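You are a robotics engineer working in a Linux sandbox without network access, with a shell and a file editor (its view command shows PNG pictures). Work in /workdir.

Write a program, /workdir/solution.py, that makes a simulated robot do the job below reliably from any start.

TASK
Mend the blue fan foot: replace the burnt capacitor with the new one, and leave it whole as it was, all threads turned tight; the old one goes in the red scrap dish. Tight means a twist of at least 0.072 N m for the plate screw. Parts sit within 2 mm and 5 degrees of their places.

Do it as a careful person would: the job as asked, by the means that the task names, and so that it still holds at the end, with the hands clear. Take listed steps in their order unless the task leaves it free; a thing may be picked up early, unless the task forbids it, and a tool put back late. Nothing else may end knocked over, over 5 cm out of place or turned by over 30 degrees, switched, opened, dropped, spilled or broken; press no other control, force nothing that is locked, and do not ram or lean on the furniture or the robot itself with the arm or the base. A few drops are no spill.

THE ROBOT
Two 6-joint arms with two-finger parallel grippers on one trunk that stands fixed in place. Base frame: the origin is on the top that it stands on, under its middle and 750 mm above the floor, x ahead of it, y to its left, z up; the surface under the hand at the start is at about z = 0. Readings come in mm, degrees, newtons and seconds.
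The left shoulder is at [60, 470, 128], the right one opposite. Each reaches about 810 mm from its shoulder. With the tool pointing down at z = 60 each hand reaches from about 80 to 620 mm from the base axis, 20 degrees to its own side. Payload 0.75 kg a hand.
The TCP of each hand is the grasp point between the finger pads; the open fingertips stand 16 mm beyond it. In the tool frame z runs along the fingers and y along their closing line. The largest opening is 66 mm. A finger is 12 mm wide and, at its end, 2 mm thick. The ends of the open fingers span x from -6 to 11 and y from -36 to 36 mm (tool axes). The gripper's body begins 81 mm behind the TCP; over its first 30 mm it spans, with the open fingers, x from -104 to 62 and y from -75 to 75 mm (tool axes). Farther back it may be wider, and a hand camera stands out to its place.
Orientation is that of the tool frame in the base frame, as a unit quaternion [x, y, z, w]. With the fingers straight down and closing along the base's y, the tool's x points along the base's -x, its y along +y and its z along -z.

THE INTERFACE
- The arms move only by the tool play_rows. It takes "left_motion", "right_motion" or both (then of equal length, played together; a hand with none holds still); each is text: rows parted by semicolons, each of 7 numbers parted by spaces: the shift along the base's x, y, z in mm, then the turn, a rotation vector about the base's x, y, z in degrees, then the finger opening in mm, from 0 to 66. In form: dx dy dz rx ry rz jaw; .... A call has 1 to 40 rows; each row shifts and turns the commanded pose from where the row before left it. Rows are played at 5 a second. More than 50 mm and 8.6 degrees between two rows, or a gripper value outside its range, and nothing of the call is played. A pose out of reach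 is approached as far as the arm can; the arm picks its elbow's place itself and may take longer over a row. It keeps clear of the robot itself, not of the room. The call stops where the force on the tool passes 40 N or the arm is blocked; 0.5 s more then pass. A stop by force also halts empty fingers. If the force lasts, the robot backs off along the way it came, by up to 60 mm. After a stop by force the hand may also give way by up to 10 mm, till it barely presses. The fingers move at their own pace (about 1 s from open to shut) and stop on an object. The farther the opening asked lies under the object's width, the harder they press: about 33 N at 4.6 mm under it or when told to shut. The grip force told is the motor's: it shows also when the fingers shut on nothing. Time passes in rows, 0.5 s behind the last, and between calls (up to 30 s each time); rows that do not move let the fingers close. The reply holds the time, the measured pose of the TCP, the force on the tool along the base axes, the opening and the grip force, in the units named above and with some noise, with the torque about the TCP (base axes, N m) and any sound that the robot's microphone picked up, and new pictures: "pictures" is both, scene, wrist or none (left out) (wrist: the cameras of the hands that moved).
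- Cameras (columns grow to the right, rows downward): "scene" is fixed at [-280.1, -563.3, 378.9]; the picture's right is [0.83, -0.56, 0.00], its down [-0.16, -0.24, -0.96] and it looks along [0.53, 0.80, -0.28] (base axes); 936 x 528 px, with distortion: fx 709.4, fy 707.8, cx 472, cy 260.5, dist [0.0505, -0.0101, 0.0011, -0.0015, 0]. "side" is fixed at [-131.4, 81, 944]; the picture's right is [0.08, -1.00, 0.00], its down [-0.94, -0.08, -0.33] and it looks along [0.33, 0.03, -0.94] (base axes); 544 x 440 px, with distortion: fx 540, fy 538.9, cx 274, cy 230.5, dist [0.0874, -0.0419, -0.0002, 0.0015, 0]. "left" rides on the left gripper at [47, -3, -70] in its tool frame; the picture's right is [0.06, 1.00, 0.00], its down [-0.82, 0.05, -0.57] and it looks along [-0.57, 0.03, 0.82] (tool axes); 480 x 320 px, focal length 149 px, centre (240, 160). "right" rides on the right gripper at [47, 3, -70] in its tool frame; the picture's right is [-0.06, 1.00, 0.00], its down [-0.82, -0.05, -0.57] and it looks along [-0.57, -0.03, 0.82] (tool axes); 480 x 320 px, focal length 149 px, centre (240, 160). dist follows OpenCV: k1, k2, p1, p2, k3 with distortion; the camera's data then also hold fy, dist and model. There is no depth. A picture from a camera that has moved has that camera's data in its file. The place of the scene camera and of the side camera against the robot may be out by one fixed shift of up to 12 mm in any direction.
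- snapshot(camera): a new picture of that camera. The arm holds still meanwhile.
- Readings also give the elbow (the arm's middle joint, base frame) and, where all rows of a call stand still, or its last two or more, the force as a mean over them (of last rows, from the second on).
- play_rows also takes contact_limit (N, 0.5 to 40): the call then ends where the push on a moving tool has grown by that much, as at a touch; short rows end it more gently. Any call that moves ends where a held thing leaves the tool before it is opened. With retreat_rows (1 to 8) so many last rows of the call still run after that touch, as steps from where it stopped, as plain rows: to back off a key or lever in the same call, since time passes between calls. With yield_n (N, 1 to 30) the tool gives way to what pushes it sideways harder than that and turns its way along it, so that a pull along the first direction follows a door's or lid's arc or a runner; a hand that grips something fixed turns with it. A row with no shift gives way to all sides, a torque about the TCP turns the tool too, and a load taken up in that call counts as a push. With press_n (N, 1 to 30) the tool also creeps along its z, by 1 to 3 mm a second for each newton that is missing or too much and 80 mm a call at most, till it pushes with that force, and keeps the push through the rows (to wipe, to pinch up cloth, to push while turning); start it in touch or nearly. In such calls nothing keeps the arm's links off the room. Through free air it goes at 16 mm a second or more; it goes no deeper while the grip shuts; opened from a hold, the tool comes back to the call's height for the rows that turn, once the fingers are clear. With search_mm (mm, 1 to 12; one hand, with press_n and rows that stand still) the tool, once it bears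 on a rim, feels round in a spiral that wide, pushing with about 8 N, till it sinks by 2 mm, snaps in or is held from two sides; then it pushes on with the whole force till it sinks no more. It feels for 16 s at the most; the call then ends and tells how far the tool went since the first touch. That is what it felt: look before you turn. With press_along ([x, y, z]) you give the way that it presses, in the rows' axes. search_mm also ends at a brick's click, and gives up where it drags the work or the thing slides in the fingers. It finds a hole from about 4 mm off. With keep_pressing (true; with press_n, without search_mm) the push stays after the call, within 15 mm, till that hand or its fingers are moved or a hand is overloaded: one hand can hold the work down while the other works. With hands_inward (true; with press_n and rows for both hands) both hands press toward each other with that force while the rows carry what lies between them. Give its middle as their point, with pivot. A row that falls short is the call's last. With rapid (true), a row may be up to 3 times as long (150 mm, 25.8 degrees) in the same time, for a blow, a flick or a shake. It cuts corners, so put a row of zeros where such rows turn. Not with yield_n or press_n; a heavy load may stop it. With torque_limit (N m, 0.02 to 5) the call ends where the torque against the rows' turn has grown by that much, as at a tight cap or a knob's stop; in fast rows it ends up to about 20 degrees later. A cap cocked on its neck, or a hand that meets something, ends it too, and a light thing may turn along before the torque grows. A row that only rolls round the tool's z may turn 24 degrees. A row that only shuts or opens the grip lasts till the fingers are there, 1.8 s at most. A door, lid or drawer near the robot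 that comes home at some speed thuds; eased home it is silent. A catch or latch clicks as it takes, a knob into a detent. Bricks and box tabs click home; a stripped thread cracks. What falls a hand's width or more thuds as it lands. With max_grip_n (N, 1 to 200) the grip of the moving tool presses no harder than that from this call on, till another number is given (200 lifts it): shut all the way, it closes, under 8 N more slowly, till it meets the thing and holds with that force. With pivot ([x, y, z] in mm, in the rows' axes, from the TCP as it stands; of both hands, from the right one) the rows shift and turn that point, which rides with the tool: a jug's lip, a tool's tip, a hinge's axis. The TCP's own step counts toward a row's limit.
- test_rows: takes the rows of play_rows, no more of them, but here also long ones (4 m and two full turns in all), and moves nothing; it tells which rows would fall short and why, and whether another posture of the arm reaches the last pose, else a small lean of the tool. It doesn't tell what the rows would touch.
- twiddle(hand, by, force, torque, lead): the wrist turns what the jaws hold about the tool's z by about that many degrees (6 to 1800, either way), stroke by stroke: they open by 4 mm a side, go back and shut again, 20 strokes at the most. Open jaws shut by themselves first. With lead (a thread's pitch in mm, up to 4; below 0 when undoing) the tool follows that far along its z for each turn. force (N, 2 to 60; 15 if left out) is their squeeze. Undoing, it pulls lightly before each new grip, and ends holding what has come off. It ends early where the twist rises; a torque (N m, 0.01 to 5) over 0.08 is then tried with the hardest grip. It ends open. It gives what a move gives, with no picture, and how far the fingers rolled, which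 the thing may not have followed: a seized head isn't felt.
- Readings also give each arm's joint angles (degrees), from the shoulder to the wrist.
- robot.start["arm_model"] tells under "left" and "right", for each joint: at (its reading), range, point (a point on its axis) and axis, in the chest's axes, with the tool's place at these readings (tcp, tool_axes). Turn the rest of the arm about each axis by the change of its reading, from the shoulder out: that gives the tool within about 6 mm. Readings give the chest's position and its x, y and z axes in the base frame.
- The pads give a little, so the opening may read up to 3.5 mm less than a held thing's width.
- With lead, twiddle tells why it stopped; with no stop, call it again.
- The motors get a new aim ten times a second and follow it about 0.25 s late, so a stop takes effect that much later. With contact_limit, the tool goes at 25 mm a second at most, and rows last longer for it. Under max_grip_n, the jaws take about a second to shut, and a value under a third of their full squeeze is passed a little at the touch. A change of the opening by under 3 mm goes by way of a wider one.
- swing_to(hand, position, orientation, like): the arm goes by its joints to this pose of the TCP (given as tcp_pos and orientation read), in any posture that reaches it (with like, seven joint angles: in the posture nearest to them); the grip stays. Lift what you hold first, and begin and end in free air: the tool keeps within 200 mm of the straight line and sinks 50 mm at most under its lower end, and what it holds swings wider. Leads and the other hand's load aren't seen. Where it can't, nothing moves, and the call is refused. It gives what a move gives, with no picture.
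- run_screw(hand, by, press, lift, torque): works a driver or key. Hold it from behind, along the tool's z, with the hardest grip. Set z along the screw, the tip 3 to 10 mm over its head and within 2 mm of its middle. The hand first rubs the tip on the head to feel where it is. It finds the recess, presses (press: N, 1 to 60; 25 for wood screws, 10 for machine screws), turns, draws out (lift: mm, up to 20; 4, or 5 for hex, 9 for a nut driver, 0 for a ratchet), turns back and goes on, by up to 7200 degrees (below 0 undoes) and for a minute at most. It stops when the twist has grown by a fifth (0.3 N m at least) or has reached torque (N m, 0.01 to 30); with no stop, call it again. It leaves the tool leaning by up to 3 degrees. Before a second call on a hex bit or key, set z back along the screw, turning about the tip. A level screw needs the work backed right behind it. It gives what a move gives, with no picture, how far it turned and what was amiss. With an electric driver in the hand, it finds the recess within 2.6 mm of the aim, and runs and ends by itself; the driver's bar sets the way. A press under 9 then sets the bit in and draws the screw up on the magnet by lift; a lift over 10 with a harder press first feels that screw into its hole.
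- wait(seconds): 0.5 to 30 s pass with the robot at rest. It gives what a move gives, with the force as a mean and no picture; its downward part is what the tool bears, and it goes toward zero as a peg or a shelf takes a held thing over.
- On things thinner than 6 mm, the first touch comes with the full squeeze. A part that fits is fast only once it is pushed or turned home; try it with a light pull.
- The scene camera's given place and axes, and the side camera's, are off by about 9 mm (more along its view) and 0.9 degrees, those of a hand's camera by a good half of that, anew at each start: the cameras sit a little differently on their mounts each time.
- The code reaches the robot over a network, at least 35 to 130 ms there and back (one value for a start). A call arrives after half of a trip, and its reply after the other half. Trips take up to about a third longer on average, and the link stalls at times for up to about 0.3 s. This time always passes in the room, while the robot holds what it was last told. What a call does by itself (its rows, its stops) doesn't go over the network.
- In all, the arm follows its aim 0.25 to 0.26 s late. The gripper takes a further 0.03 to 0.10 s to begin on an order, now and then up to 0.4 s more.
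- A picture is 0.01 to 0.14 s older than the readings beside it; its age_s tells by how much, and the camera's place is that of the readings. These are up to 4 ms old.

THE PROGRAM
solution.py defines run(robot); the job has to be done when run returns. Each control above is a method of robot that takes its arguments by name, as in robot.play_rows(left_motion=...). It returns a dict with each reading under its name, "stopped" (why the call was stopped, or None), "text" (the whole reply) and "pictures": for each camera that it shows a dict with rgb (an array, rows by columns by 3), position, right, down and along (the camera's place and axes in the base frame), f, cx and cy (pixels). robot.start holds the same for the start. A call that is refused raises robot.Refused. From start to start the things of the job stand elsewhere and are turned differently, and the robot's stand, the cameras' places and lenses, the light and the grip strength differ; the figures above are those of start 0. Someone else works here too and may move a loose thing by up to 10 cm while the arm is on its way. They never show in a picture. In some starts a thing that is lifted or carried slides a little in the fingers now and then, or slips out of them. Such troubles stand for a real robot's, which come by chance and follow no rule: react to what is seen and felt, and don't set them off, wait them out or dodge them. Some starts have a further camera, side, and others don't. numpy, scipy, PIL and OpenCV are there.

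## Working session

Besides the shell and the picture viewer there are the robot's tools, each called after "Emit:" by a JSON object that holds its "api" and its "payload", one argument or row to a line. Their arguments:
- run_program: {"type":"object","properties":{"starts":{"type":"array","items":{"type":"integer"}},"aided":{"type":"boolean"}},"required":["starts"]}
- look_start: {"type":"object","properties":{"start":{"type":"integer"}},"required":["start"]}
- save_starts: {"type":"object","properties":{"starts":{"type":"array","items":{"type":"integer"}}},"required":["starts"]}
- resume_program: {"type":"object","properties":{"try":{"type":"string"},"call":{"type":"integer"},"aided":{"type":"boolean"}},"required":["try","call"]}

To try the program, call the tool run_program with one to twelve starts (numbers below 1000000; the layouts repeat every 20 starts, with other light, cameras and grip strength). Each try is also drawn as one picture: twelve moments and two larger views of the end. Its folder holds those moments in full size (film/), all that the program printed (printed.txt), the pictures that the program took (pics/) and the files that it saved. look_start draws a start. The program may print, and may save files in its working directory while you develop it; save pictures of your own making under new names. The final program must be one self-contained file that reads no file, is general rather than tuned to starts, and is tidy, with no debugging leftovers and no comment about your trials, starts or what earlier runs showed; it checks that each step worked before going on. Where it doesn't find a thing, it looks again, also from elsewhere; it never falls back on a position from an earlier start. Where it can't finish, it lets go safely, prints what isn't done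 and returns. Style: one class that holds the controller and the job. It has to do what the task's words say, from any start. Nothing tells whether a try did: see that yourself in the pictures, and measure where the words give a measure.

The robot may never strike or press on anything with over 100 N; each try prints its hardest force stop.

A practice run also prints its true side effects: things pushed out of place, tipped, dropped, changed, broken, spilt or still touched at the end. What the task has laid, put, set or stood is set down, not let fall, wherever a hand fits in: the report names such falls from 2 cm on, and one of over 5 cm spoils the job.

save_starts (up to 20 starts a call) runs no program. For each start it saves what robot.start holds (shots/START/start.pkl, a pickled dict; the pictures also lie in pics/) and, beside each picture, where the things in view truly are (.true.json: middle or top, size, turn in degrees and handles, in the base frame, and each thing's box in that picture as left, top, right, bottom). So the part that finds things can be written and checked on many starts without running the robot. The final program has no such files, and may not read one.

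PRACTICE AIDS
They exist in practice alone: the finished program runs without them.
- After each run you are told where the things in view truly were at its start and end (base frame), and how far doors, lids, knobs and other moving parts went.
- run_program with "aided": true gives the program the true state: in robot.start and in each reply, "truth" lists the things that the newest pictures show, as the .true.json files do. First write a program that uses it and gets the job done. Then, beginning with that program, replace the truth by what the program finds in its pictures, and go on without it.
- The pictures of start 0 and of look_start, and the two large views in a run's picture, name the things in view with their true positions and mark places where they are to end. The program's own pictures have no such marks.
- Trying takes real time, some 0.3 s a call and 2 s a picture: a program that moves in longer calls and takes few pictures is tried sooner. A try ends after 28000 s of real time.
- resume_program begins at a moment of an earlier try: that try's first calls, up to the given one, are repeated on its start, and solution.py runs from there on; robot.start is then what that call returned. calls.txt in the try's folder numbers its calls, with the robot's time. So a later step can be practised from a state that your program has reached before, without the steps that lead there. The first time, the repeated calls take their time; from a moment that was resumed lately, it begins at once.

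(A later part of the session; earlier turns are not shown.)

Emit:
{"api": "run_program", "payload": {
  "starts": [372,373,374,375,376,377,378,379,380,381,382,383],
  "aided": true
}}

```text
start 372: the program ran to its end; ended at 4238 s after 3481 calls; force stops 0; side effects: none; picture: runs/043_start372/film.png
truly, at the start (base frame, mm): bottom plate middle [185.0, 30.0, 55.0], turned -90.0 degrees; new capacitor middle [184.0, 173.0, 21.0], turned 88.0 degrees; plate screw middle [130.0, 85.0, 47.0], turned -90.0 degrees; plate screw middle [240.0, 85.0, 47.0], turned -90.0 degrees; plate screw middle [130.0, -25.0, 47.0], turned -90.0 degrees; plate screw middle [240.0, -25.0, 47.0], turned -90.0 degrees; red scrap dish top [255.0, 215.0, 12.0], turned -90.0 degrees; cross screwdriver middle [257.0, -175.0, 112.0], turned 176.0 degrees; blue fan foot middle [185.0, 30.0, 30.0], turned -90.0 degrees; repair tray middle [185.0, 30.0, 42.0], turned -90.0 degrees; red scrap dish middle [255.0, 215.0, 17.0], turned -90.0 degrees; fan foot leaflet middle [478.0, 93.0, 133.0], turned -98.0 degrees
truly, at the end (base frame, mm): bottom plate middle [185.0, -37.0, 54.0], turned -91.0 degrees; new capacitor middle [185.0, -37.0, 32.0], turned 89.0 degrees; plate screw middle [131.0, 19.0, 47.0], turned 124.0 degrees; plate screw middle [241.0, 17.0, 47.0], turned -48.0 degrees; plate screw middle [130.0, -91.0, 47.0], turned -115.0 degrees; plate screw middle [240.0, -93.0, 47.0], turned 124.0 degrees; burnt capacitor middle [259.0, 153.0, 25.0], turned -90.0 degrees; red scrap dish top [253.0, 154.0, 12.0], turned -89.0 degrees; cross screwdriver middle [257.0, -241.0, 112.0], turned 170.0 degrees; red scrap dish middle [253.0, 154.0, 17.0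], turned -89.0 degrees; blue work shorts middle [391.0, -455.0, 29.0], its own corners (two of the hem, then the upper outer ends) [[356.0, -501.0, 2.0], [453.0, -490.0, 1.0], [458.0, -496.0, 35.0], [391.0, -542.0, 1.0]], the middle of its top edge [479.0, -444.0, 55.0], 24% lying open; repair tray middle [185.0, -37.0, 42.0], turned -89.0 degrees; blue fan foot middle [185.0, -37.0, 30.0], turned -91.0 degrees; fan foot leaflet middle [478.0, 93.0, 133.0], turned -98.0 degrees
Trouble with taking the plate off: a screw still held the plate.
Trouble with taking the plate off: a screw still held the plate.
Trouble with taking the plate off: a screw still held the plate.
Trouble with tightening the screws: a screw doesn't get tight.
Trouble with tightening the screws: a screw doesn't get tight.
Trouble with tightening the screws: a screw doesn't get tight.
Trouble with tightening the screws: a screw doesn't get tight.
Trouble with tightening the screws: a screw doesn't get tight.
Trouble with tightening the screws: a screw doesn't get tight.
Not done: tightening the screws, sliding the tray back

start 373: the program ran to its end; ended at 4571 s after 3575 calls; force stops 0; side effects: none; picture: runs/043_start373/film.png
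truly, at the start (base frame, mm): bottom plate middle [185.0, 80.0, 55.0], turned -90.0 degrees; new capacitor middle [145.0, 205.0, 21.0], turned -57.0 degrees; plate screw middle [130.0, 135.0, 47.0], turned -90.0 degrees; plate screw middle [240.0, 135.0, 47.0], turned -90.0 degrees; plate screw middle [130.0, 25.0, 47.0], turned -90.0 degrees; plate screw middle [240.0, 25.0, 47.0], turned -90.0 degrees; red scrap dish top [255.0, 265.0, 12.0], turned -90.0 degrees; blue work shorts middle [390.0, -405.0, 29.0], its own corners (two of the hem, then the upper outer ends) [[356.0, -451.0, 2.0], [452.0, -440.0, 1.0], [458.0, -446.0, 35.0], [391.0, -492.0, 1.0]], the middle of its top edge [479.0, -394.0, 55.0], 24% lying open; fan foot leaflet middle [463.0, 240.0, 133.0], turned -99.0 degrees; cross screwdriver middle [257.0, -125.0, 112.0], turned 176.0 degrees; red scrap dish middle [255.0, 265.0, 17.0], turned -90.0 degrees
truly, at the end (base frame, mm): bottom plate middle [183.0, 89.0, 54.0], turned -91.0 degrees; new capacitor middle [183.0, 88.0, 32.0], turned -91.0 degrees; plate screw middle [129.0, 144.0, 47.0], turned -51.0 degrees; plate screw middle [239.0, 142.0, 47.0], turned -76.0 degrees; plate screw middle [126.0, 34.0, 47.0], turned 4.0 degrees; plate screw middle [236.0, 32.0, 47.0], turned 36.0 degrees; burnt capacitor middle [252.0, 270.0, 25.0], turned -93.0 degrees; red scrap dish top [257.0, 273.0, 12.0], turned -92.0 degrees; cross screwdriver middle [249.0, -117.0, 112.0], turned -166.0 degrees; red scrap dish middle [257.0, 273.0, 17.0], turned -92.0 degrees; blue work shorts middle [390.0, -405.0, 29.0], its own corners (two of the hem, then the upper outer ends) [[356.0, -451.0, 2.0], [452.0, -440.0, 1.0], [458.0, -446.0, 35.0],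 [391.0, -492.0, 1.0]], the middle of its top edge [479.0, -394.0, 55.0], 24% lying open; fan foot leaflet middle [463.0, 240.0, 133.0], turned -99.0 degrees; blue fan foot middle [183.0, 88.0, 30.0], turned -91.0 degrees; repair tray middle [182.0, 88.0, 42.0], turned -91.0 degrees
Trouble with taking the plate off: a screw still held the plate.
Trouble with taking the plate off: a screw still held the plate.
Trouble with tightening the screws: a screw doesn't get tight.
Trouble with tightening the screws: a screw doesn't get tight.
Trouble with tightening the screws: a screw doesn't get tight.
The fan foot is mended.

start 374: the program ran to its end; ended at 4653 s after 4046 calls; force stops 0; side effects: none; picture: runs/043_start374/film.png
truly, at the start (base frame, mm): bottom plate middle [185.0, 80.0, 55.0], turned -90.0 degrees; new capacitor middle [334.0, 88.0, 13.0], turned -44.0 degrees; plate screw middle [130.0, 135.0, 47.0], turned -90.0 degrees; plate screw middle [240.0, 135.0, 47.0], turned -90.0 degrees; plate screw middle [130.0, 25.0, 47.0], turned -90.0 degrees; plate screw middle [240.0, 25.0, 47.0], turned -90.0 degrees; red scrap dish top [255.0, 265.0, 12.0], turned -90.0 degrees; blue work shorts middle [390.0, -405.0, 29.0], its own corners (two of the hem, then the upper outer ends) [[356.0, -451.0, 2.0], [452.0, -440.0, 1.0], [458.0, -446.0, 35.0], [391.0, -492.0, 1.0]], the middle of its top edge [479.0, -394.0, 55.0], 24% lying open; red scrap dish middle [255.0, 265.0, 17.0], turned -90.0 degrees; cross screwdriver middle [257.0, -125.0, 112.0], turned 176.0 degrees; fan foot leaflet middle [477.0, 118.0, 133.0], turned -90.0 degrees; blue fan foot middle [185.0, 80.0, 30.0], turned -90.0 degrees; repair tray middle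 [185.0, 80.0, 42.0], turned -90.0 degrees
truly, at the end (base frame, mm): bottom plate middle [181.0, -26.0, 54.0], turned -89.0 degrees; new capacitor middle [180.0, -26.0, 32.0], turned 91.0 degrees; plate screw middle [125.0, 28.0, 47.0], turned -131.0 degrees; plate screw middle [235.0, 30.0, 47.0], turned -57.0 degrees; plate screw middle [126.0, -82.0, 47.0], turned -130.0 degrees; plate screw middle [236.0, -80.0, 47.0], turned -149.0 degrees; burnt capacitor middle [248.0, 164.0, 25.0], turned -89.0 degrees; red scrap dish top [247.0, 166.0, 12.0], turned -89.0 degrees; cross screwdriver middle [255.0, -230.0, 112.0], turned 168.0 degrees; red scrap dish middle [247.0, 166.0, 17.0], turned -89.0 degrees; blue work shorts middle [390.0, -405.0, 29.0], its own corners (two of the hem, then the upper outer ends) [[356.0, -451.0, 2.0], [452.0, -440.0, 1.0], [458.0, -446.0, 35.0], [391.0, -492.0, 1.0]], the middle of its top edge [479.0, -394.0, 55.0], 24% lying open; repair tray middle [181.0, -27.0, 42.0], turned -89.0 degrees; blue fan foot middle [180.0, -26.0, 30.0], turned -89.0 degrees; fan foot leaflet middle [477.0, 118.0, 133.0], turned -90.0 degrees
Trouble with taking the plate off: a screw still held the plate.
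Trouble with fitting the new capacitor: the new capacitor doesn't snap into its socket.
Trouble with tightening the screws: a screw doesn't get tight.
Trouble with tightening the screws: a screw doesn't get tight.
Trouble with tightening the screws: a screw doesn't get tight.
Trouble with tightening the screws: a screw doesn't get tight.
Trouble with tightening the screws: a screw doesn't get tight.
Trouble with tightening the screws: a screw doesn't get tight.
Trouble with tightening the screws: a screw doesn't get tight.
Trouble with tightening the screws: a screw doesn't get tight.
Not done: tightening the screws, sliding the tray back

start 375: the program ran to its end; ended at 4019 s after 3505 calls; force stops 0; side effects: none; picture: runs/043_start375/film.png
truly, at the start (base frame, mm): bottom plate middle [185.0, 30.0, 55.0], turned -90.0 degrees; new capacitor middle [240.0, -94.0, 21.0], turned -45.0 degrees; plate screw middle [130.0, 85.0, 47.0], turned -90.0 degrees; plate screw middle [240.0, 85.0, 47.0], turned -90.0 degrees; plate screw middle [130.0, -25.0, 47.0], turned -90.0 degrees; plate screw middle [240.0, -25.0, 47.0], turned -90.0 degrees; red scrap dish top [216.0, 181.0, 12.0], turned -53.0 degrees; cross screwdriver middle [257.0, -175.0, 112.0], turned 176.0 degrees; blue fan foot middle [185.0, 30.0, 30.0], turned -90.0 degrees; repair tray middle [185.0, 30.0, 42.0], turned -90.0 degrees; red scrap dish middle [216.0, 181.0, 17.0], turned -53.0 degrees; fan foot leaflet middle [457.0, 202.0, 133.0], turned -91.0 degrees
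truly, at the end (base frame, mm): bottom plate middle [186.0, -39.0, 54.0], turned -92.0 degrees; new capacitor middle [186.0, -39.0, 32.0], turned -91.0 degrees; plate screw middle [132.0, 17.0, 47.0], turned -104.0 degrees; plate screw middle [242.0, 15.0, 47.0], turned -44.0 degrees; plate screw middle [130.0, -93.0, 47.0], turned -161.0 degrees; plate screw middle [240.0, -95.0, 47.0], turned 92.0 degrees; burnt capacitor middle [218.0, 114.0, 25.0], turned -90.0 degrees; red scrap dish top [217.0, 116.0, 12.0], turned -52.0 degrees; cross screwdriver middle [257.0, -244.0, 112.0], turned 159.0 degrees; blue work shorts middle [391.0, -455.0, 29.0], its own corners (two of the hem, then the upper outer ends) [[356.0, -501.0, 2.0], [453.0, -490.0, 1.0], [458.0, -496.0, 35.0], [391.0, -542.0, 1.0]], the middle of its top edge [479.0, -444.0, 55.0], 24% lying open; red scrap dish middle [217.0, 116.0, 17.0], turned -52.0 degrees; fan foot leaflet middle [457.0, 202.0, 133.0], turned -91.0 degrees; repair tray middle [186.0, -39.0, 42.0], turned -90.0 degrees; blue fan foot middle [186.0, -39.0, 30.0], turned -91.0 degrees
Trouble with fitting the new capacitor: the new capacitor doesn't snap into its socket.
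Trouble with tightening the screws: a screw doesn't get tight.
Trouble with tightening the screws: a screw doesn't get tight.
Trouble with tightening the screws: a screw doesn't get tight.
Trouble with tightening the screws: a screw doesn't get tight.
Trouble with tightening the screws: a screw doesn't get tight.
Not done: tightening the screws, sliding the tray back

start 376: the program ran to its end; ended at 4580 s after 3881 calls; force stops 0; side effects: none; picture: runs/043_start376/film.png
truly, at the start (base frame, mm): bottom plate middle [185.0, 30.0, 55.0], turned -90.0 degrees; new capacitor middle [326.0, -61.0, 13.0], turned 153.0 degrees; plate screw middle [130.0, 85.0, 47.0], turned -90.0 degrees; plate screw middle [240.0, 85.0, 47.0], turned -90.0 degrees; plate screw middle [130.0, -25.0, 47.0], turned -90.0 degrees; plate screw middle [240.0, -25.0, 47.0], turned -90.0 degrees; red scrap dish top [144.0, 170.0, 12.0], turned -178.0 degrees; cross screwdriver middle [257.0, -175.0, 112.0], turned 176.0 degrees; fan foot leaflet middle [469.0, 47.0, 133.0], turned -92.0 degrees; blue fan foot middle [185.0, 30.0, 30.0], turned -90.0 degrees; repair tray middle [185.0, 30.0, 42.0], turned -90.0 degrees; red scrap dish middle [144.0, 170.0, 17.0], turned -178.0 degrees
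truly, at the end (base frame, mm): bottom plate middle [188.0, -53.0, 54.0], turned -91.0 degrees; new capacitor middle [188.0, -53.0, 32.0], turned 89.0 degrees; plate screw middle [134.0, 3.0, 47.0], turned 150.0 degrees; plate screw middle [244.0, 1.0, 47.0], turned -68.0 degrees; plate screw middle [132.0, -107.0, 47.0], turned -119.0 degrees; plate screw middle [242.0, -109.0, 47.0], turned 98.0 degrees; burnt capacitor middle [150.0, 91.0, 25.0], turned -90.0 degrees; red scrap dish top [147.0, 91.0, 12.0], turned -178.0 degrees; cross screwdriver middle [259.0, -258.0, 112.0], turned 165.0 degrees; blue work shorts middle [390.0, -455.0, 29.0], its own corners (two of the hem, then the upper outer ends) [[356.0, -501.0, 2.0], [452.0, -490.0, 1.0], [458.0, -496.0, 35.0], [391.0, -542.0, 1.0]], the middle of its top edge [479.0, -444.0, 55.0], 24% lying open; red scrap dish middle [147.0, 91.0, 17.0], turned -178.0 degrees; repair tray middle [188.0, -53.0, 42.0], turned -90.0 degrees; blue fan foot middle [188.0, -53.0, 30.0], turned -91.0 degrees; fan foot leaflet middle [469.0, 47.0, 133.0], turned -92.0 degrees
Trouble with taking the plate off: a screw still held the plate.
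Trouble with taking the plate off: a screw still held the plate.
Trouble with taking the plate off: a screw still held the plate.
Trouble with tightening the screws: a screw doesn't get tight.
Trouble with tightening the screws: a screw doesn't get tight.
Trouble with tightening the screws: a screw doesn't get tight.
Trouble with tightening the screws: a screw doesn't get tight.
Trouble with tightening the screws: a screw doesn't get tight.
Not done: tightening the screws, sliding the tray back

start 377: the program ran to its end; ended at 4179 s after 3367 calls; force stops 0; side effects: none; picture: runs/043_start377/film.png
truly, at the start (base frame, mm): bottom plate middle [185.0, 30.0, 55.0], turned -90.0 degrees; new capacitor middle [150.0, -100.0, 21.0], turned -143.0 degrees; plate screw middle [130.0, 85.0, 47.0], turned -90.0 degrees; plate screw middle [240.0, 85.0, 47.0], turned -90.0 degrees; plate screw middle [130.0, -25.0, 47.0], turned -90.0 degrees; plate screw middle [240.0, -25.0, 47.0], turned -90.0 degrees; red scrap dish top [255.0, 215.0, 12.0], turned -90.0 degrees; cross screwdriver middle [257.0, -175.0, 112.0], turned 176.0 degrees; fan foot leaflet middle [450.0, 13.0, 133.0], turned -87.0 degrees; blue fan foot middle [185.0, 30.0, 30.0], turned -90.0 degrees; repair tray middle [185.0, 30.0, 42.0], turned -90.0 degrees; red scrap dish middle [255.0, 215.0, 17.0], turned -90.0 degrees
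truly, at the end (base frame, mm): bottom plate middle [185.0, -27.0, 54.0], turned -90.0 degrees; new capacitor middle [185.0, -28.0, 32.0], turned -90.0 degrees; plate screw middle [130.0, 27.0, 47.0], turned -117.0 degrees; plate screw middle [240.0, 27.0, 47.0], turned -130.0 degrees; plate screw middle [130.0, -83.0, 47.0], turned 103.0 degrees; plate screw middle [240.0, -83.0, 47.0], turned -67.0 degrees; burnt capacitor middle [247.0, 162.0, 25.0], turned -89.0 degrees; red scrap dish top [252.0, 163.0, 12.0], turned -89.0 degrees; cross screwdriver middle [260.0, -232.0, 112.0], turned 158.0 degrees; red scrap dish middle [252.0, 163.0, 17.0], turned -89.0 degrees; blue work shorts middle [390.0, -455.0, 29.0], its own corners (two of the hem, then the upper outer ends) [[356.0, -501.0, 2.0], [452.0, -490.0, 1.0], [458.0, -496.0, 35.0], [391.0, -542.0, 1.0]], the middle of its top edge [479.0, -444.0, 55.0], 24% lying open; repair tray middle [185.0, -28.0, 42.0], turned -89.0 degrees; blue fan foot middle [185.0, -28.0, 30.0], turned -90.0 degrees
Trouble with taking the plate off: a screw still held the plate.
Trouble with taking the plate off: a screw still held the plate.
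Trouble with tightening the screws: a screw doesn't get tight.
Trouble with tightening the screws: a screw doesn't get tight.
Trouble with tightening the screws: a screw doesn't get tight.
Trouble with tightening the screws: a screw doesn't get tight.
Trouble with tightening the screws: a screw doesn't get tight.
Trouble with tightening the screws: a screw doesn't get tight.
Trouble with tightening the screws: a screw doesn't get tight.
Not done: tightening the screws, sliding the tray back

start 378: the program ran to its end; ended at 4654 s after 3899 calls; force stops 0; side effects: none; picture: runs/043_start378/film.png
truly, at the start (base frame, mm): bottom plate middle [185.0, -20.0, 55.0], turned -90.0 degrees; new capacitor middle [138.0, -132.0, 21.0], turned -142.0 degrees; plate screw middle [130.0, 35.0, 47.0], turned -90.0 degrees; plate screw middle [240.0, 35.0, 47.0], turned -90.0 degrees; plate screw middle [130.0, -75.0, 47.0], turned -90.0 degrees; plate screw middle [240.0, -75.0, 47.0], turned -90.0 degrees; red scrap dish top [143.0, 126.0, 12.0], turned -99.0 degrees; cross screwdriver middle [255.0, -225.0, 112.0], turned 173.0 degrees; fan foot leaflet middle [470.0, -45.0, 133.0], turned -101.0 degrees; repair tray middle [185.0, -20.0, 42.0], turned -90.0 degrees; blue fan foot middle [185.0, -20.0, 30.0], turned -90.0 degrees; red scrap dish middle [143.0, 126.0, 17.0], turned -99.0 degrees; blue work shorts middle [391.0, -505.0, 29.0], its own corners (two of the hem, then the upper outer ends) [[356.0, -551.0, 2.0], [453.0, -540.0, 1.0], [458.0, -546.0, 35.0], [391.0, -592.0, 1.0]], the middle of its top edge [479.0, -494.0, 55.0], 24% lying open
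truly, at the end (base frame, mm): bottom plate middle [186.0, -13.0, 54.0], turned -90.0 degrees; new capacitor middle [185.0, -14.0, 32.0], turned -90.0 degrees; plate screw middle [130.0, 41.0, 47.0], turned 151.0 degrees; plate screw middle [240.0, 41.0, 47.0], turned 105.0 degrees; plate screw middle [130.0, -69.0, 47.0], turned 107.0 degrees; plate screw middle [240.0, -69.0, 47.0], turned 155.0 degrees; burnt capacitor middle [147.0, 129.0, 25.0], turned -90.0 degrees; red scrap dish top [143.0, 133.0, 12.0], turned -99.0 degrees; cross screwdriver middle [255.0, -218.0, 112.0], turned -167.0 degrees; red scrap dish middle [143.0, 133.0, 17.0], turned -99.0 degrees; blue work shorts middle [391.0, -505.0, 29.0], its own corners (two of the hem, then the upper outer ends) [[356.0, -551.0, 2.0], [453.0, -540.0, 1.0], [458.0, -546.0, 35.0], [391.0, -592.0, 1.0]], the middle of its top edge [479.0, -494.0, 55.0], 24% lying open; repair tray middle [185.0, -14.0, 42.0], turned -90.0 degrees; blue fan foot middle [185.0, -14.0, 30.0], turned -90.0 degrees
Trouble with taking the plate off: a screw still held the plate.
Trouble with taking the plate off: a screw still held the plate.
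Trouble with taking the plate off: a screw still held the plate.
Trouble with tightening the screws: a screw doesn't get tight.
Trouble with tightening the screws: a screw doesn't get tight.
Trouble with tightening the screws: a screw doesn't get tight.
Trouble with tightening the screws: a screw doesn't get tight.
The fan foot is mended.

start 379: the program ran to its end; ended at 3322 s after 2574 calls; force stops 0; side effects: none; picture: runs/043_start379/film.png
truly, at the start (base frame, mm): bottom plate middle [185.0, 30.0, 55.0], turned -90.0 degrees; new capacitor middle [200.0, 139.0, 21.0], turned -20.0 degrees; plate screw middle [130.0, 85.0, 47.0], turned -90.0 degrees; plate screw middle [240.0, 85.0, 47.0], turned -90.0 degrees; plate screw middle [130.0, -25.0, 47.0], turned -90.0 degrees; plate screw middle [240.0, -25.0, 47.0], turned -90.0 degrees; red scrap dish top [255.0, 215.0, 12.0], turned -90.0 degrees; cross screwdriver middle [257.0, -175.0, 112.0], turned 176.0 degrees; fan foot leaflet middle [471.0, -4.0, 133.0], turned -102.0 degrees; blue fan foot middle [185.0, 30.0, 30.0], turned -90.0 degrees; repair tray middle [185.0, 30.0, 42.0], turned -90.0 degrees; red scrap dish middle [255.0, 215.0, 17.0], turned -90.0 degrees
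truly, at the end (base frame, mm): bottom plate middle [186.0, -49.0, 54.0], turned -90.0 degrees; new capacitor middle [186.0, -49.0, 32.0], turned -90.0 degrees; plate screw middle [131.0, 6.0, 47.0], turned 66.0 degrees; plate screw middle [241.0, 5.0, 48.0], turned 108.0 degrees; plate screw middle [130.0, -104.0, 47.0], turned -154.0 degrees; plate screw middle [240.0, -105.0, 47.0], turned 129.0 degrees; burnt capacitor middle [254.0, 140.0, 25.0], turned -89.0 degrees; red scrap dish top [253.0, 142.0, 12.0], turned -89.0 degrees; cross screwdriver middle [260.0, -254.0, 112.0], turned 161.0 degrees; red scrap dish middle [253.0, 142.0, 17.0], turned -89.0 degrees; blue work shorts middle [390.0, -455.0, 29.0], its own corners (two of the hem, then the upper outer ends) [[356.0, -501.0, 2.0], [452.0, -490.0, 1.0], [458.0, -496.0, 35.0], [391.0, -542.0, 1.0]], the middle of its top edge [479.0, -444.0, 55.0], 24% lying open; repair tray middle [186.0, -49.0, 42.0], turned -89.0 degrees; blue fan foot middle [186.0, -49.0, 30.0], turned -90.0 degrees
Trouble with tightening the screws: a screw doesn't get tight.
Trouble with tightening the screws: a screw doesn't get tight.
Trouble with tightening the screws: a screw doesn't get tight.
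Trouble with tightening the screws: a screw doesn't get tight.
Trouble with tightening the screws: a screw doesn't get tight.
Not done: tightening the screws, sliding the tray back

start 380: the program ran to its end; ended at 4553 s after 3673 calls; force stops 0; side effects: none; picture: runs/043_start380/film.png
truly, at the start (base frame, mm): bottom plate middle [185.0, 30.0, 55.0], turned -90.0 degrees; new capacitor middle [141.0, -163.0, 21.0], turned 171.0 degrees; plate screw middle [130.0, 85.0, 47.0], turned -90.0 degrees; plate screw middle [240.0, 85.0, 47.0], turned -90.0 degrees; plate screw middle [130.0, -25.0, 47.0], turned -90.0 degrees; plate screw middle [240.0, -25.0, 47.0], turned -90.0 degrees; red scrap dish top [255.0, 215.0, 12.0], turned -90.0 degrees; cross screwdriver middle [255.0, -175.0, 112.0], turned 173.0 degrees; fan foot leaflet middle [462.0, 77.0, 133.0], turned -86.0 degrees; repair tray middle [185.0, 30.0, 42.0], turned -90.0 degrees; blue fan foot middle [185.0, 30.0, 30.0], turned -90.0 degrees; red scrap dish middle [255.0, 215.0, 17.0], turned -90.0 degrees
truly, at the end (base frame, mm): bottom plate middle [190.0, 39.0, 54.0], turned -92.0 degrees; new capacitor middle [189.0, 38.0, 32.0], turned 88.0 degrees; plate screw middle [136.0, 95.0, 47.0], turned -156.0 degrees; plate screw middle [246.0, 91.0, 47.0], turned 154.0 degrees; plate screw middle [133.0, -15.0, 47.0], turned 24.0 degrees; plate screw middle [243.0, -19.0, 47.0], turned 146.0 degrees; burnt capacitor middle [262.0, 219.0, 25.0], turned -92.0 degrees; red scrap dish top [264.0, 221.0, 12.0], turned -92.0 degrees; cross screwdriver middle [253.0, -168.0, 112.0], turned -167.0 degrees; red scrap dish middle [264.0, 221.0, 17.0], turned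 -92.0 degrees; blue work shorts middle [390.0, -455.0, 29.0], its own corners (two of the hem, then the upper outer ends) [[356.0, -501.0, 2.0], [452.0, -490.0, 1.0], [458.0, -496.0, 35.0], [391.0, -542.0, 1.0]], the middle of its top edge [479.0, -444.0, 55.0], 24% lying open; blue fan foot middle [189.0, 38.0, 30.0], turned -92.0 degrees; repair tray middle [189.0, 37.0, 42.0], turned -92.0 degrees; fan foot leaflet middle [462.0, 77.0, 133.0], turned -86.0 degrees
Trouble with taking the plate off: a screw still held the plate.
Trouble with taking the plate off: a screw still held the plate.
Trouble with taking the plate off: a screw still held the plate.
Trouble with tightening the screws: a screw doesn't get tight.
Trouble with tightening the screws: a screw doesn't get tight.
Trouble with tightening the screws: a screw doesn't get tight.
The fan foot is mended.

start 381: the program ran to its end; ended at 3516 s after 2846 calls; force stops 0; side effects: none; picture: runs/043_start381/film.png
truly, at the start (base frame, mm): bottom plate middle [185.0, 30.0, 55.0], turned -90.0 degrees; new capacitor middle [323.0, -64.0, 13.0], turned 53.0 degrees; plate screw middle [130.0, 85.0, 47.0], turned -90.0 degrees; plate screw middle [240.0, 85.0, 47.0], turned -90.0 degrees; plate screw middle [130.0, -25.0, 47.0], turned -90.0 degrees; plate screw middle [240.0, -25.0, 47.0], turned -90.0 degrees; red scrap dish top [240.0, 176.0, 12.0], turned 151.0 degrees; cross screwdriver middle [255.0, -175.0, 112.0], turned 173.0 degrees; fan foot leaflet middle [472.0, 103.0, 133.0], turned -89.0 degrees; repair tray middle [185.0, 30.0, 42.0], turned -90.0 degrees; blue fan foot middle [185.0, 30.0, 30.0], turned -90.0 degrees; red scrap dish middle [240.0, 176.0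, 17.0], turned 151.0 degrees
truly, at the end (base frame, mm): bottom plate middle [184.0, -38.0, 54.0], turned -91.0 degrees; new capacitor middle [184.0, -39.0, 32.0], turned 89.0 degrees; plate screw middle [130.0, 16.0, 47.0], turned 92.0 degrees; plate screw middle [240.0, 15.0, 47.0], turned 141.0 degrees; plate screw middle [128.0, -94.0, 47.0], turned -63.0 degrees; plate screw middle [238.0, -95.0, 47.0], turned -98.0 degrees; burnt capacitor middle [238.0, 110.0, 25.0], turned -90.0 degrees; red scrap dish top [237.0, 112.0, 12.0], turned 152.0 degrees; cross screwdriver middle [257.0, -243.0, 112.0], turned 170.0 degrees; blue work shorts middle [391.0, -455.0, 29.0], its own corners (two of the hem, then the upper outer ends) [[356.0, -501.0, 2.0], [453.0, -490.0, 1.0], [458.0, -496.0, 35.0], [391.0, -542.0, 1.0]], the middle of its top edge [479.0, -444.0, 55.0], 24% lying open; red scrap dish middle [237.0, 112.0, 17.0], turned 152.0 degrees; repair tray middle [184.0, -39.0, 42.0], turned -89.0 degrees; blue fan foot middle [184.0, -39.0, 30.0], turned -91.0 degrees; fan foot leaflet middle [472.0, 103.0, 133.0], turned -89.0 degrees
Trouble with taking the plate off: a screw still held the plate.
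Trouble with tightening the screws: a screw doesn't get tight.
Trouble with tightening the screws: a screw doesn't get tight.
Trouble with tightening the screws: a screw doesn't get tight.
Trouble with tightening the screws: a screw doesn't get tight.
Trouble with tightening the screws: a screw doesn't get tight.
Not done: tightening the screws, sliding the tray back

start 382: the program ran to its end; ended at 4740 s after 3978 calls; force stops 0; side effects: none; picture: runs/043_start382/film.png
truly, at the start (base frame, mm): bottom plate middle [185.0, 30.0, 55.0], turned -90.0 degrees; new capacitor middle [229.0, -117.0, 21.0], turned 30.0 degrees; plate screw middle [130.0, 85.0, 47.0], turned -90.0 degrees; plate screw middle [240.0, 85.0, 47.0], turned -90.0 degrees; plate screw middle [130.0, -25.0, 47.0], turned -90.0 degrees; plate screw middle [240.0, -25.0, 47.0], turned -90.0 degrees; red scrap dish top [126.0, 179.0, 12.0], turned -60.0 degrees; cross screwdriver middle [257.0, -175.0, 112.0], turned 176.0 degrees; blue fan foot middle [185.0, 30.0, 30.0], turned -90.0 degrees; repair tray middle [185.0, 30.0, 42.0], turned -90.0 degrees; fan foot leaflet middle [466.0, 172.0, 133.0], turned -96.0 degrees; red scrap dish middle [126.0, 179.0, 17.0], turned -60.0 degrees
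truly, at the end (base frame, mm): bottom plate middle [186.0, -34.0, 54.0], turned -91.0 degrees; new capacitor middle [186.0, -35.0, 32.0], turned 90.0 degrees; plate screw middle [131.0, 20.0, 47.0], turned 20.0 degrees; plate screw middle [241.0, 20.0, 47.0], turned -44.0 degrees; plate screw middle [131.0, -90.0, 47.0], turned 36.0 degrees; plate screw middle [241.0, -90.0, 47.0], turned 171.0 degrees; burnt capacitor middle [126.0, 113.0, 25.0], turned -89.0 degrees; red scrap dish top [125.0, 117.0, 12.0], turned -59.0 degrees; cross screwdriver middle [260.0, -238.0, 112.0], turned 173.0 degrees; blue work shorts middle [390.0, -455.0, 29.0], its own corners (two of the hem, then the upper outer ends) [[356.0, -501.0, 2.0], [452.0, -490.0, 1.0], [458.0, -496.0, 35.0], [391.0, -542.0, 1.0]], the middle of its top edge [479.0, -444.0, 55.0], 24% lying open; red scrap dish middle [125.0, 117.0, 17.0], turned -59.0 degrees; fan foot leaflet middle [466.0, 172.0, 133.0], turned -96.0 degrees; repair tray middle [186.0, -35.0, 42.0], turned -89.0 degrees; blue fan foot middle [186.0, -35.0, 30.0], turned -90.0 degrees
Trouble with taking the plate off: a screw still held the plate.
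Trouble with tightening the screws: a screw doesn't get tight.
Trouble with tightening the screws: a screw doesn't get tight.
Trouble with tightening the screws: a screw doesn't get tight.
Trouble with tightening the screws: a screw doesn't get tight.
Trouble with tightening the screws: a screw doesn't get tight.
Trouble with tightening the screws: a screw doesn't get tight.
Trouble with tightening the screws: a screw doesn't get tight.
Trouble with tightening the screws: a screw doesn't get tight.
Not done: tightening the screws, sliding the tray back

start 383: the program ran to its end; ended at 1041 s after 523 calls; force stops 0; side effects: none; picture: runs/043_start383/film.png
truly, at the start (base frame, mm): bottom plate middle [185.0, 30.0, 55.0], turned -90.0 degrees; new capacitor middle [340.0, -65.0, 13.0], turned 160.0 degrees; plate screw middle [130.0, 85.0, 47.0], turned -90.0 degrees; plate screw middle [240.0, 85.0, 47.0], turned -90.0 degrees; plate screw middle [130.0, -25.0, 47.0], turned -90.0 degrees; plate screw middle [240.0, -25.0, 47.0], turned -90.0 degrees; red scrap dish top [137.0, 180.0, 12.0], turned 98.0 degrees; cross screwdriver middle [255.0, -175.0, 112.0], turned 173.0 degrees; blue fan foot middle [185.0, 30.0, 30.0], turned -90.0 degrees; repair tray middle [185.0, 30.0, 42.0], turned -90.0 degrees; fan foot leaflet middle [466.0, 115.0, 133.0], turned -90.0 degrees; red scrap dish middle [137.0, 180.0, 17.0], turned 98.0 degrees
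truly, at the end (base frame, mm): bottom plate middle [273.0, 193.0, 20.0], turned -88.0 degrees; new capacitor middle [340.0, -65.0, 13.0], turned 160.0 degrees; plate screw middle [217.0, 245.0, 12.0], turned 5.0 degrees; plate screw middle [327.0, 248.0, 12.0], turned 161.0 degrees; plate screw middle [220.0, 136.0, 15.0], turned 99.0 degrees; plate screw middle [330.0, 138.0, 12.0], turned 148.0 degrees; burnt capacitor middle [131.0, 105.0, 25.0], turned -88.0 degrees; red scrap dish top [135.0, 109.0, 12.0], turned 99.0 degrees; cross screwdriver middle [259.0, -248.0, 112.0], turned 160.0 degrees; blue work shorts middle [390.0, -455.0, 29.0], its own corners (two of the hem, then the upper outer ends) [[356.0, -501.0, 2.0], [452.0, -490.0, 1.0], [458.0, -496.0, 35.0], [391.0, -542.0, 1.0]], the middle of its top edge [479.0, -444.0, 55.0], 24% lying open; red scrap dish middle [135.0, 109.0, 17.0], turned 99.0 degrees; repair tray middle [185.0, -44.0, 42.0], turned -89.0 degrees; blue fan foot middle [185.0, -44.0, 30.0], turned -88.0 degrees; fan foot leaflet middle [466.0, 115.0, 133.0], turned -90.0 degrees
Trouble with fitting the new capacitor: the new capacitor isn't found.
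Trouble with fitting the new capacitor: the new capacitor isn't found.
Trouble with fitting the new capacitor: the new capacitor isn't found.
Trouble with fitting the new capacitor: the new capacitor isn't found.
Trouble with fitting the new capacitor: the new capacitor isn't found.
Not done: fitting the new capacitor, putting the plate back, running the screws in, tightening the screws, sliding the tray back
```

```bash
cd /workdir; ls; ls src src_042; ls runs | tail -15; wc -l src/*
```

```text
__pycache__
chk.py
clean.py
core.py
dbg
dev.py
dev2.py
devwrap.py
e.py
e_plain.py
e_stress.py
e_x.py
ed.py
exp1.py
exp2.py
exp3.py
exp4.py
exp5.py
lib.py
mk.sh
mont.py
pics
plot.py
py
runs
sh.sh
shots
solution.py
src
src_034
src_036
src_038
src_039b
src_042
start0
tmp
vis.py
src:
00_head.py
10_arm.py
20_sight.py
30_setup.py
40_screws.py
50_plate.py
60_capacitor.py
80_job.py
90_tail.py

src_042:
00_head.py
10_arm.py
20_sight.py
30_setup.py
40_screws.py
50_plate.py
60_capacitor.py
70_driver.py
80_job.py
90_tail.py
040_start371
041_start371
042_start371
043_start372
043_start373
043_start374
043_start375
043_start376
043_start377
043_start378
043_start379
043_start380
043_start381
043_start382
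043_start383
  309 src/00_head.py
  258 src/10_arm.py
  166 src/20_sight.py
  141 src/30_setup.py
   71 src/40_screws.py
  127 src/50_plate.py
  174 src/60_capacitor.py
   70 src/80_job.py
    3 src/90_tail.py
 1319 total
```

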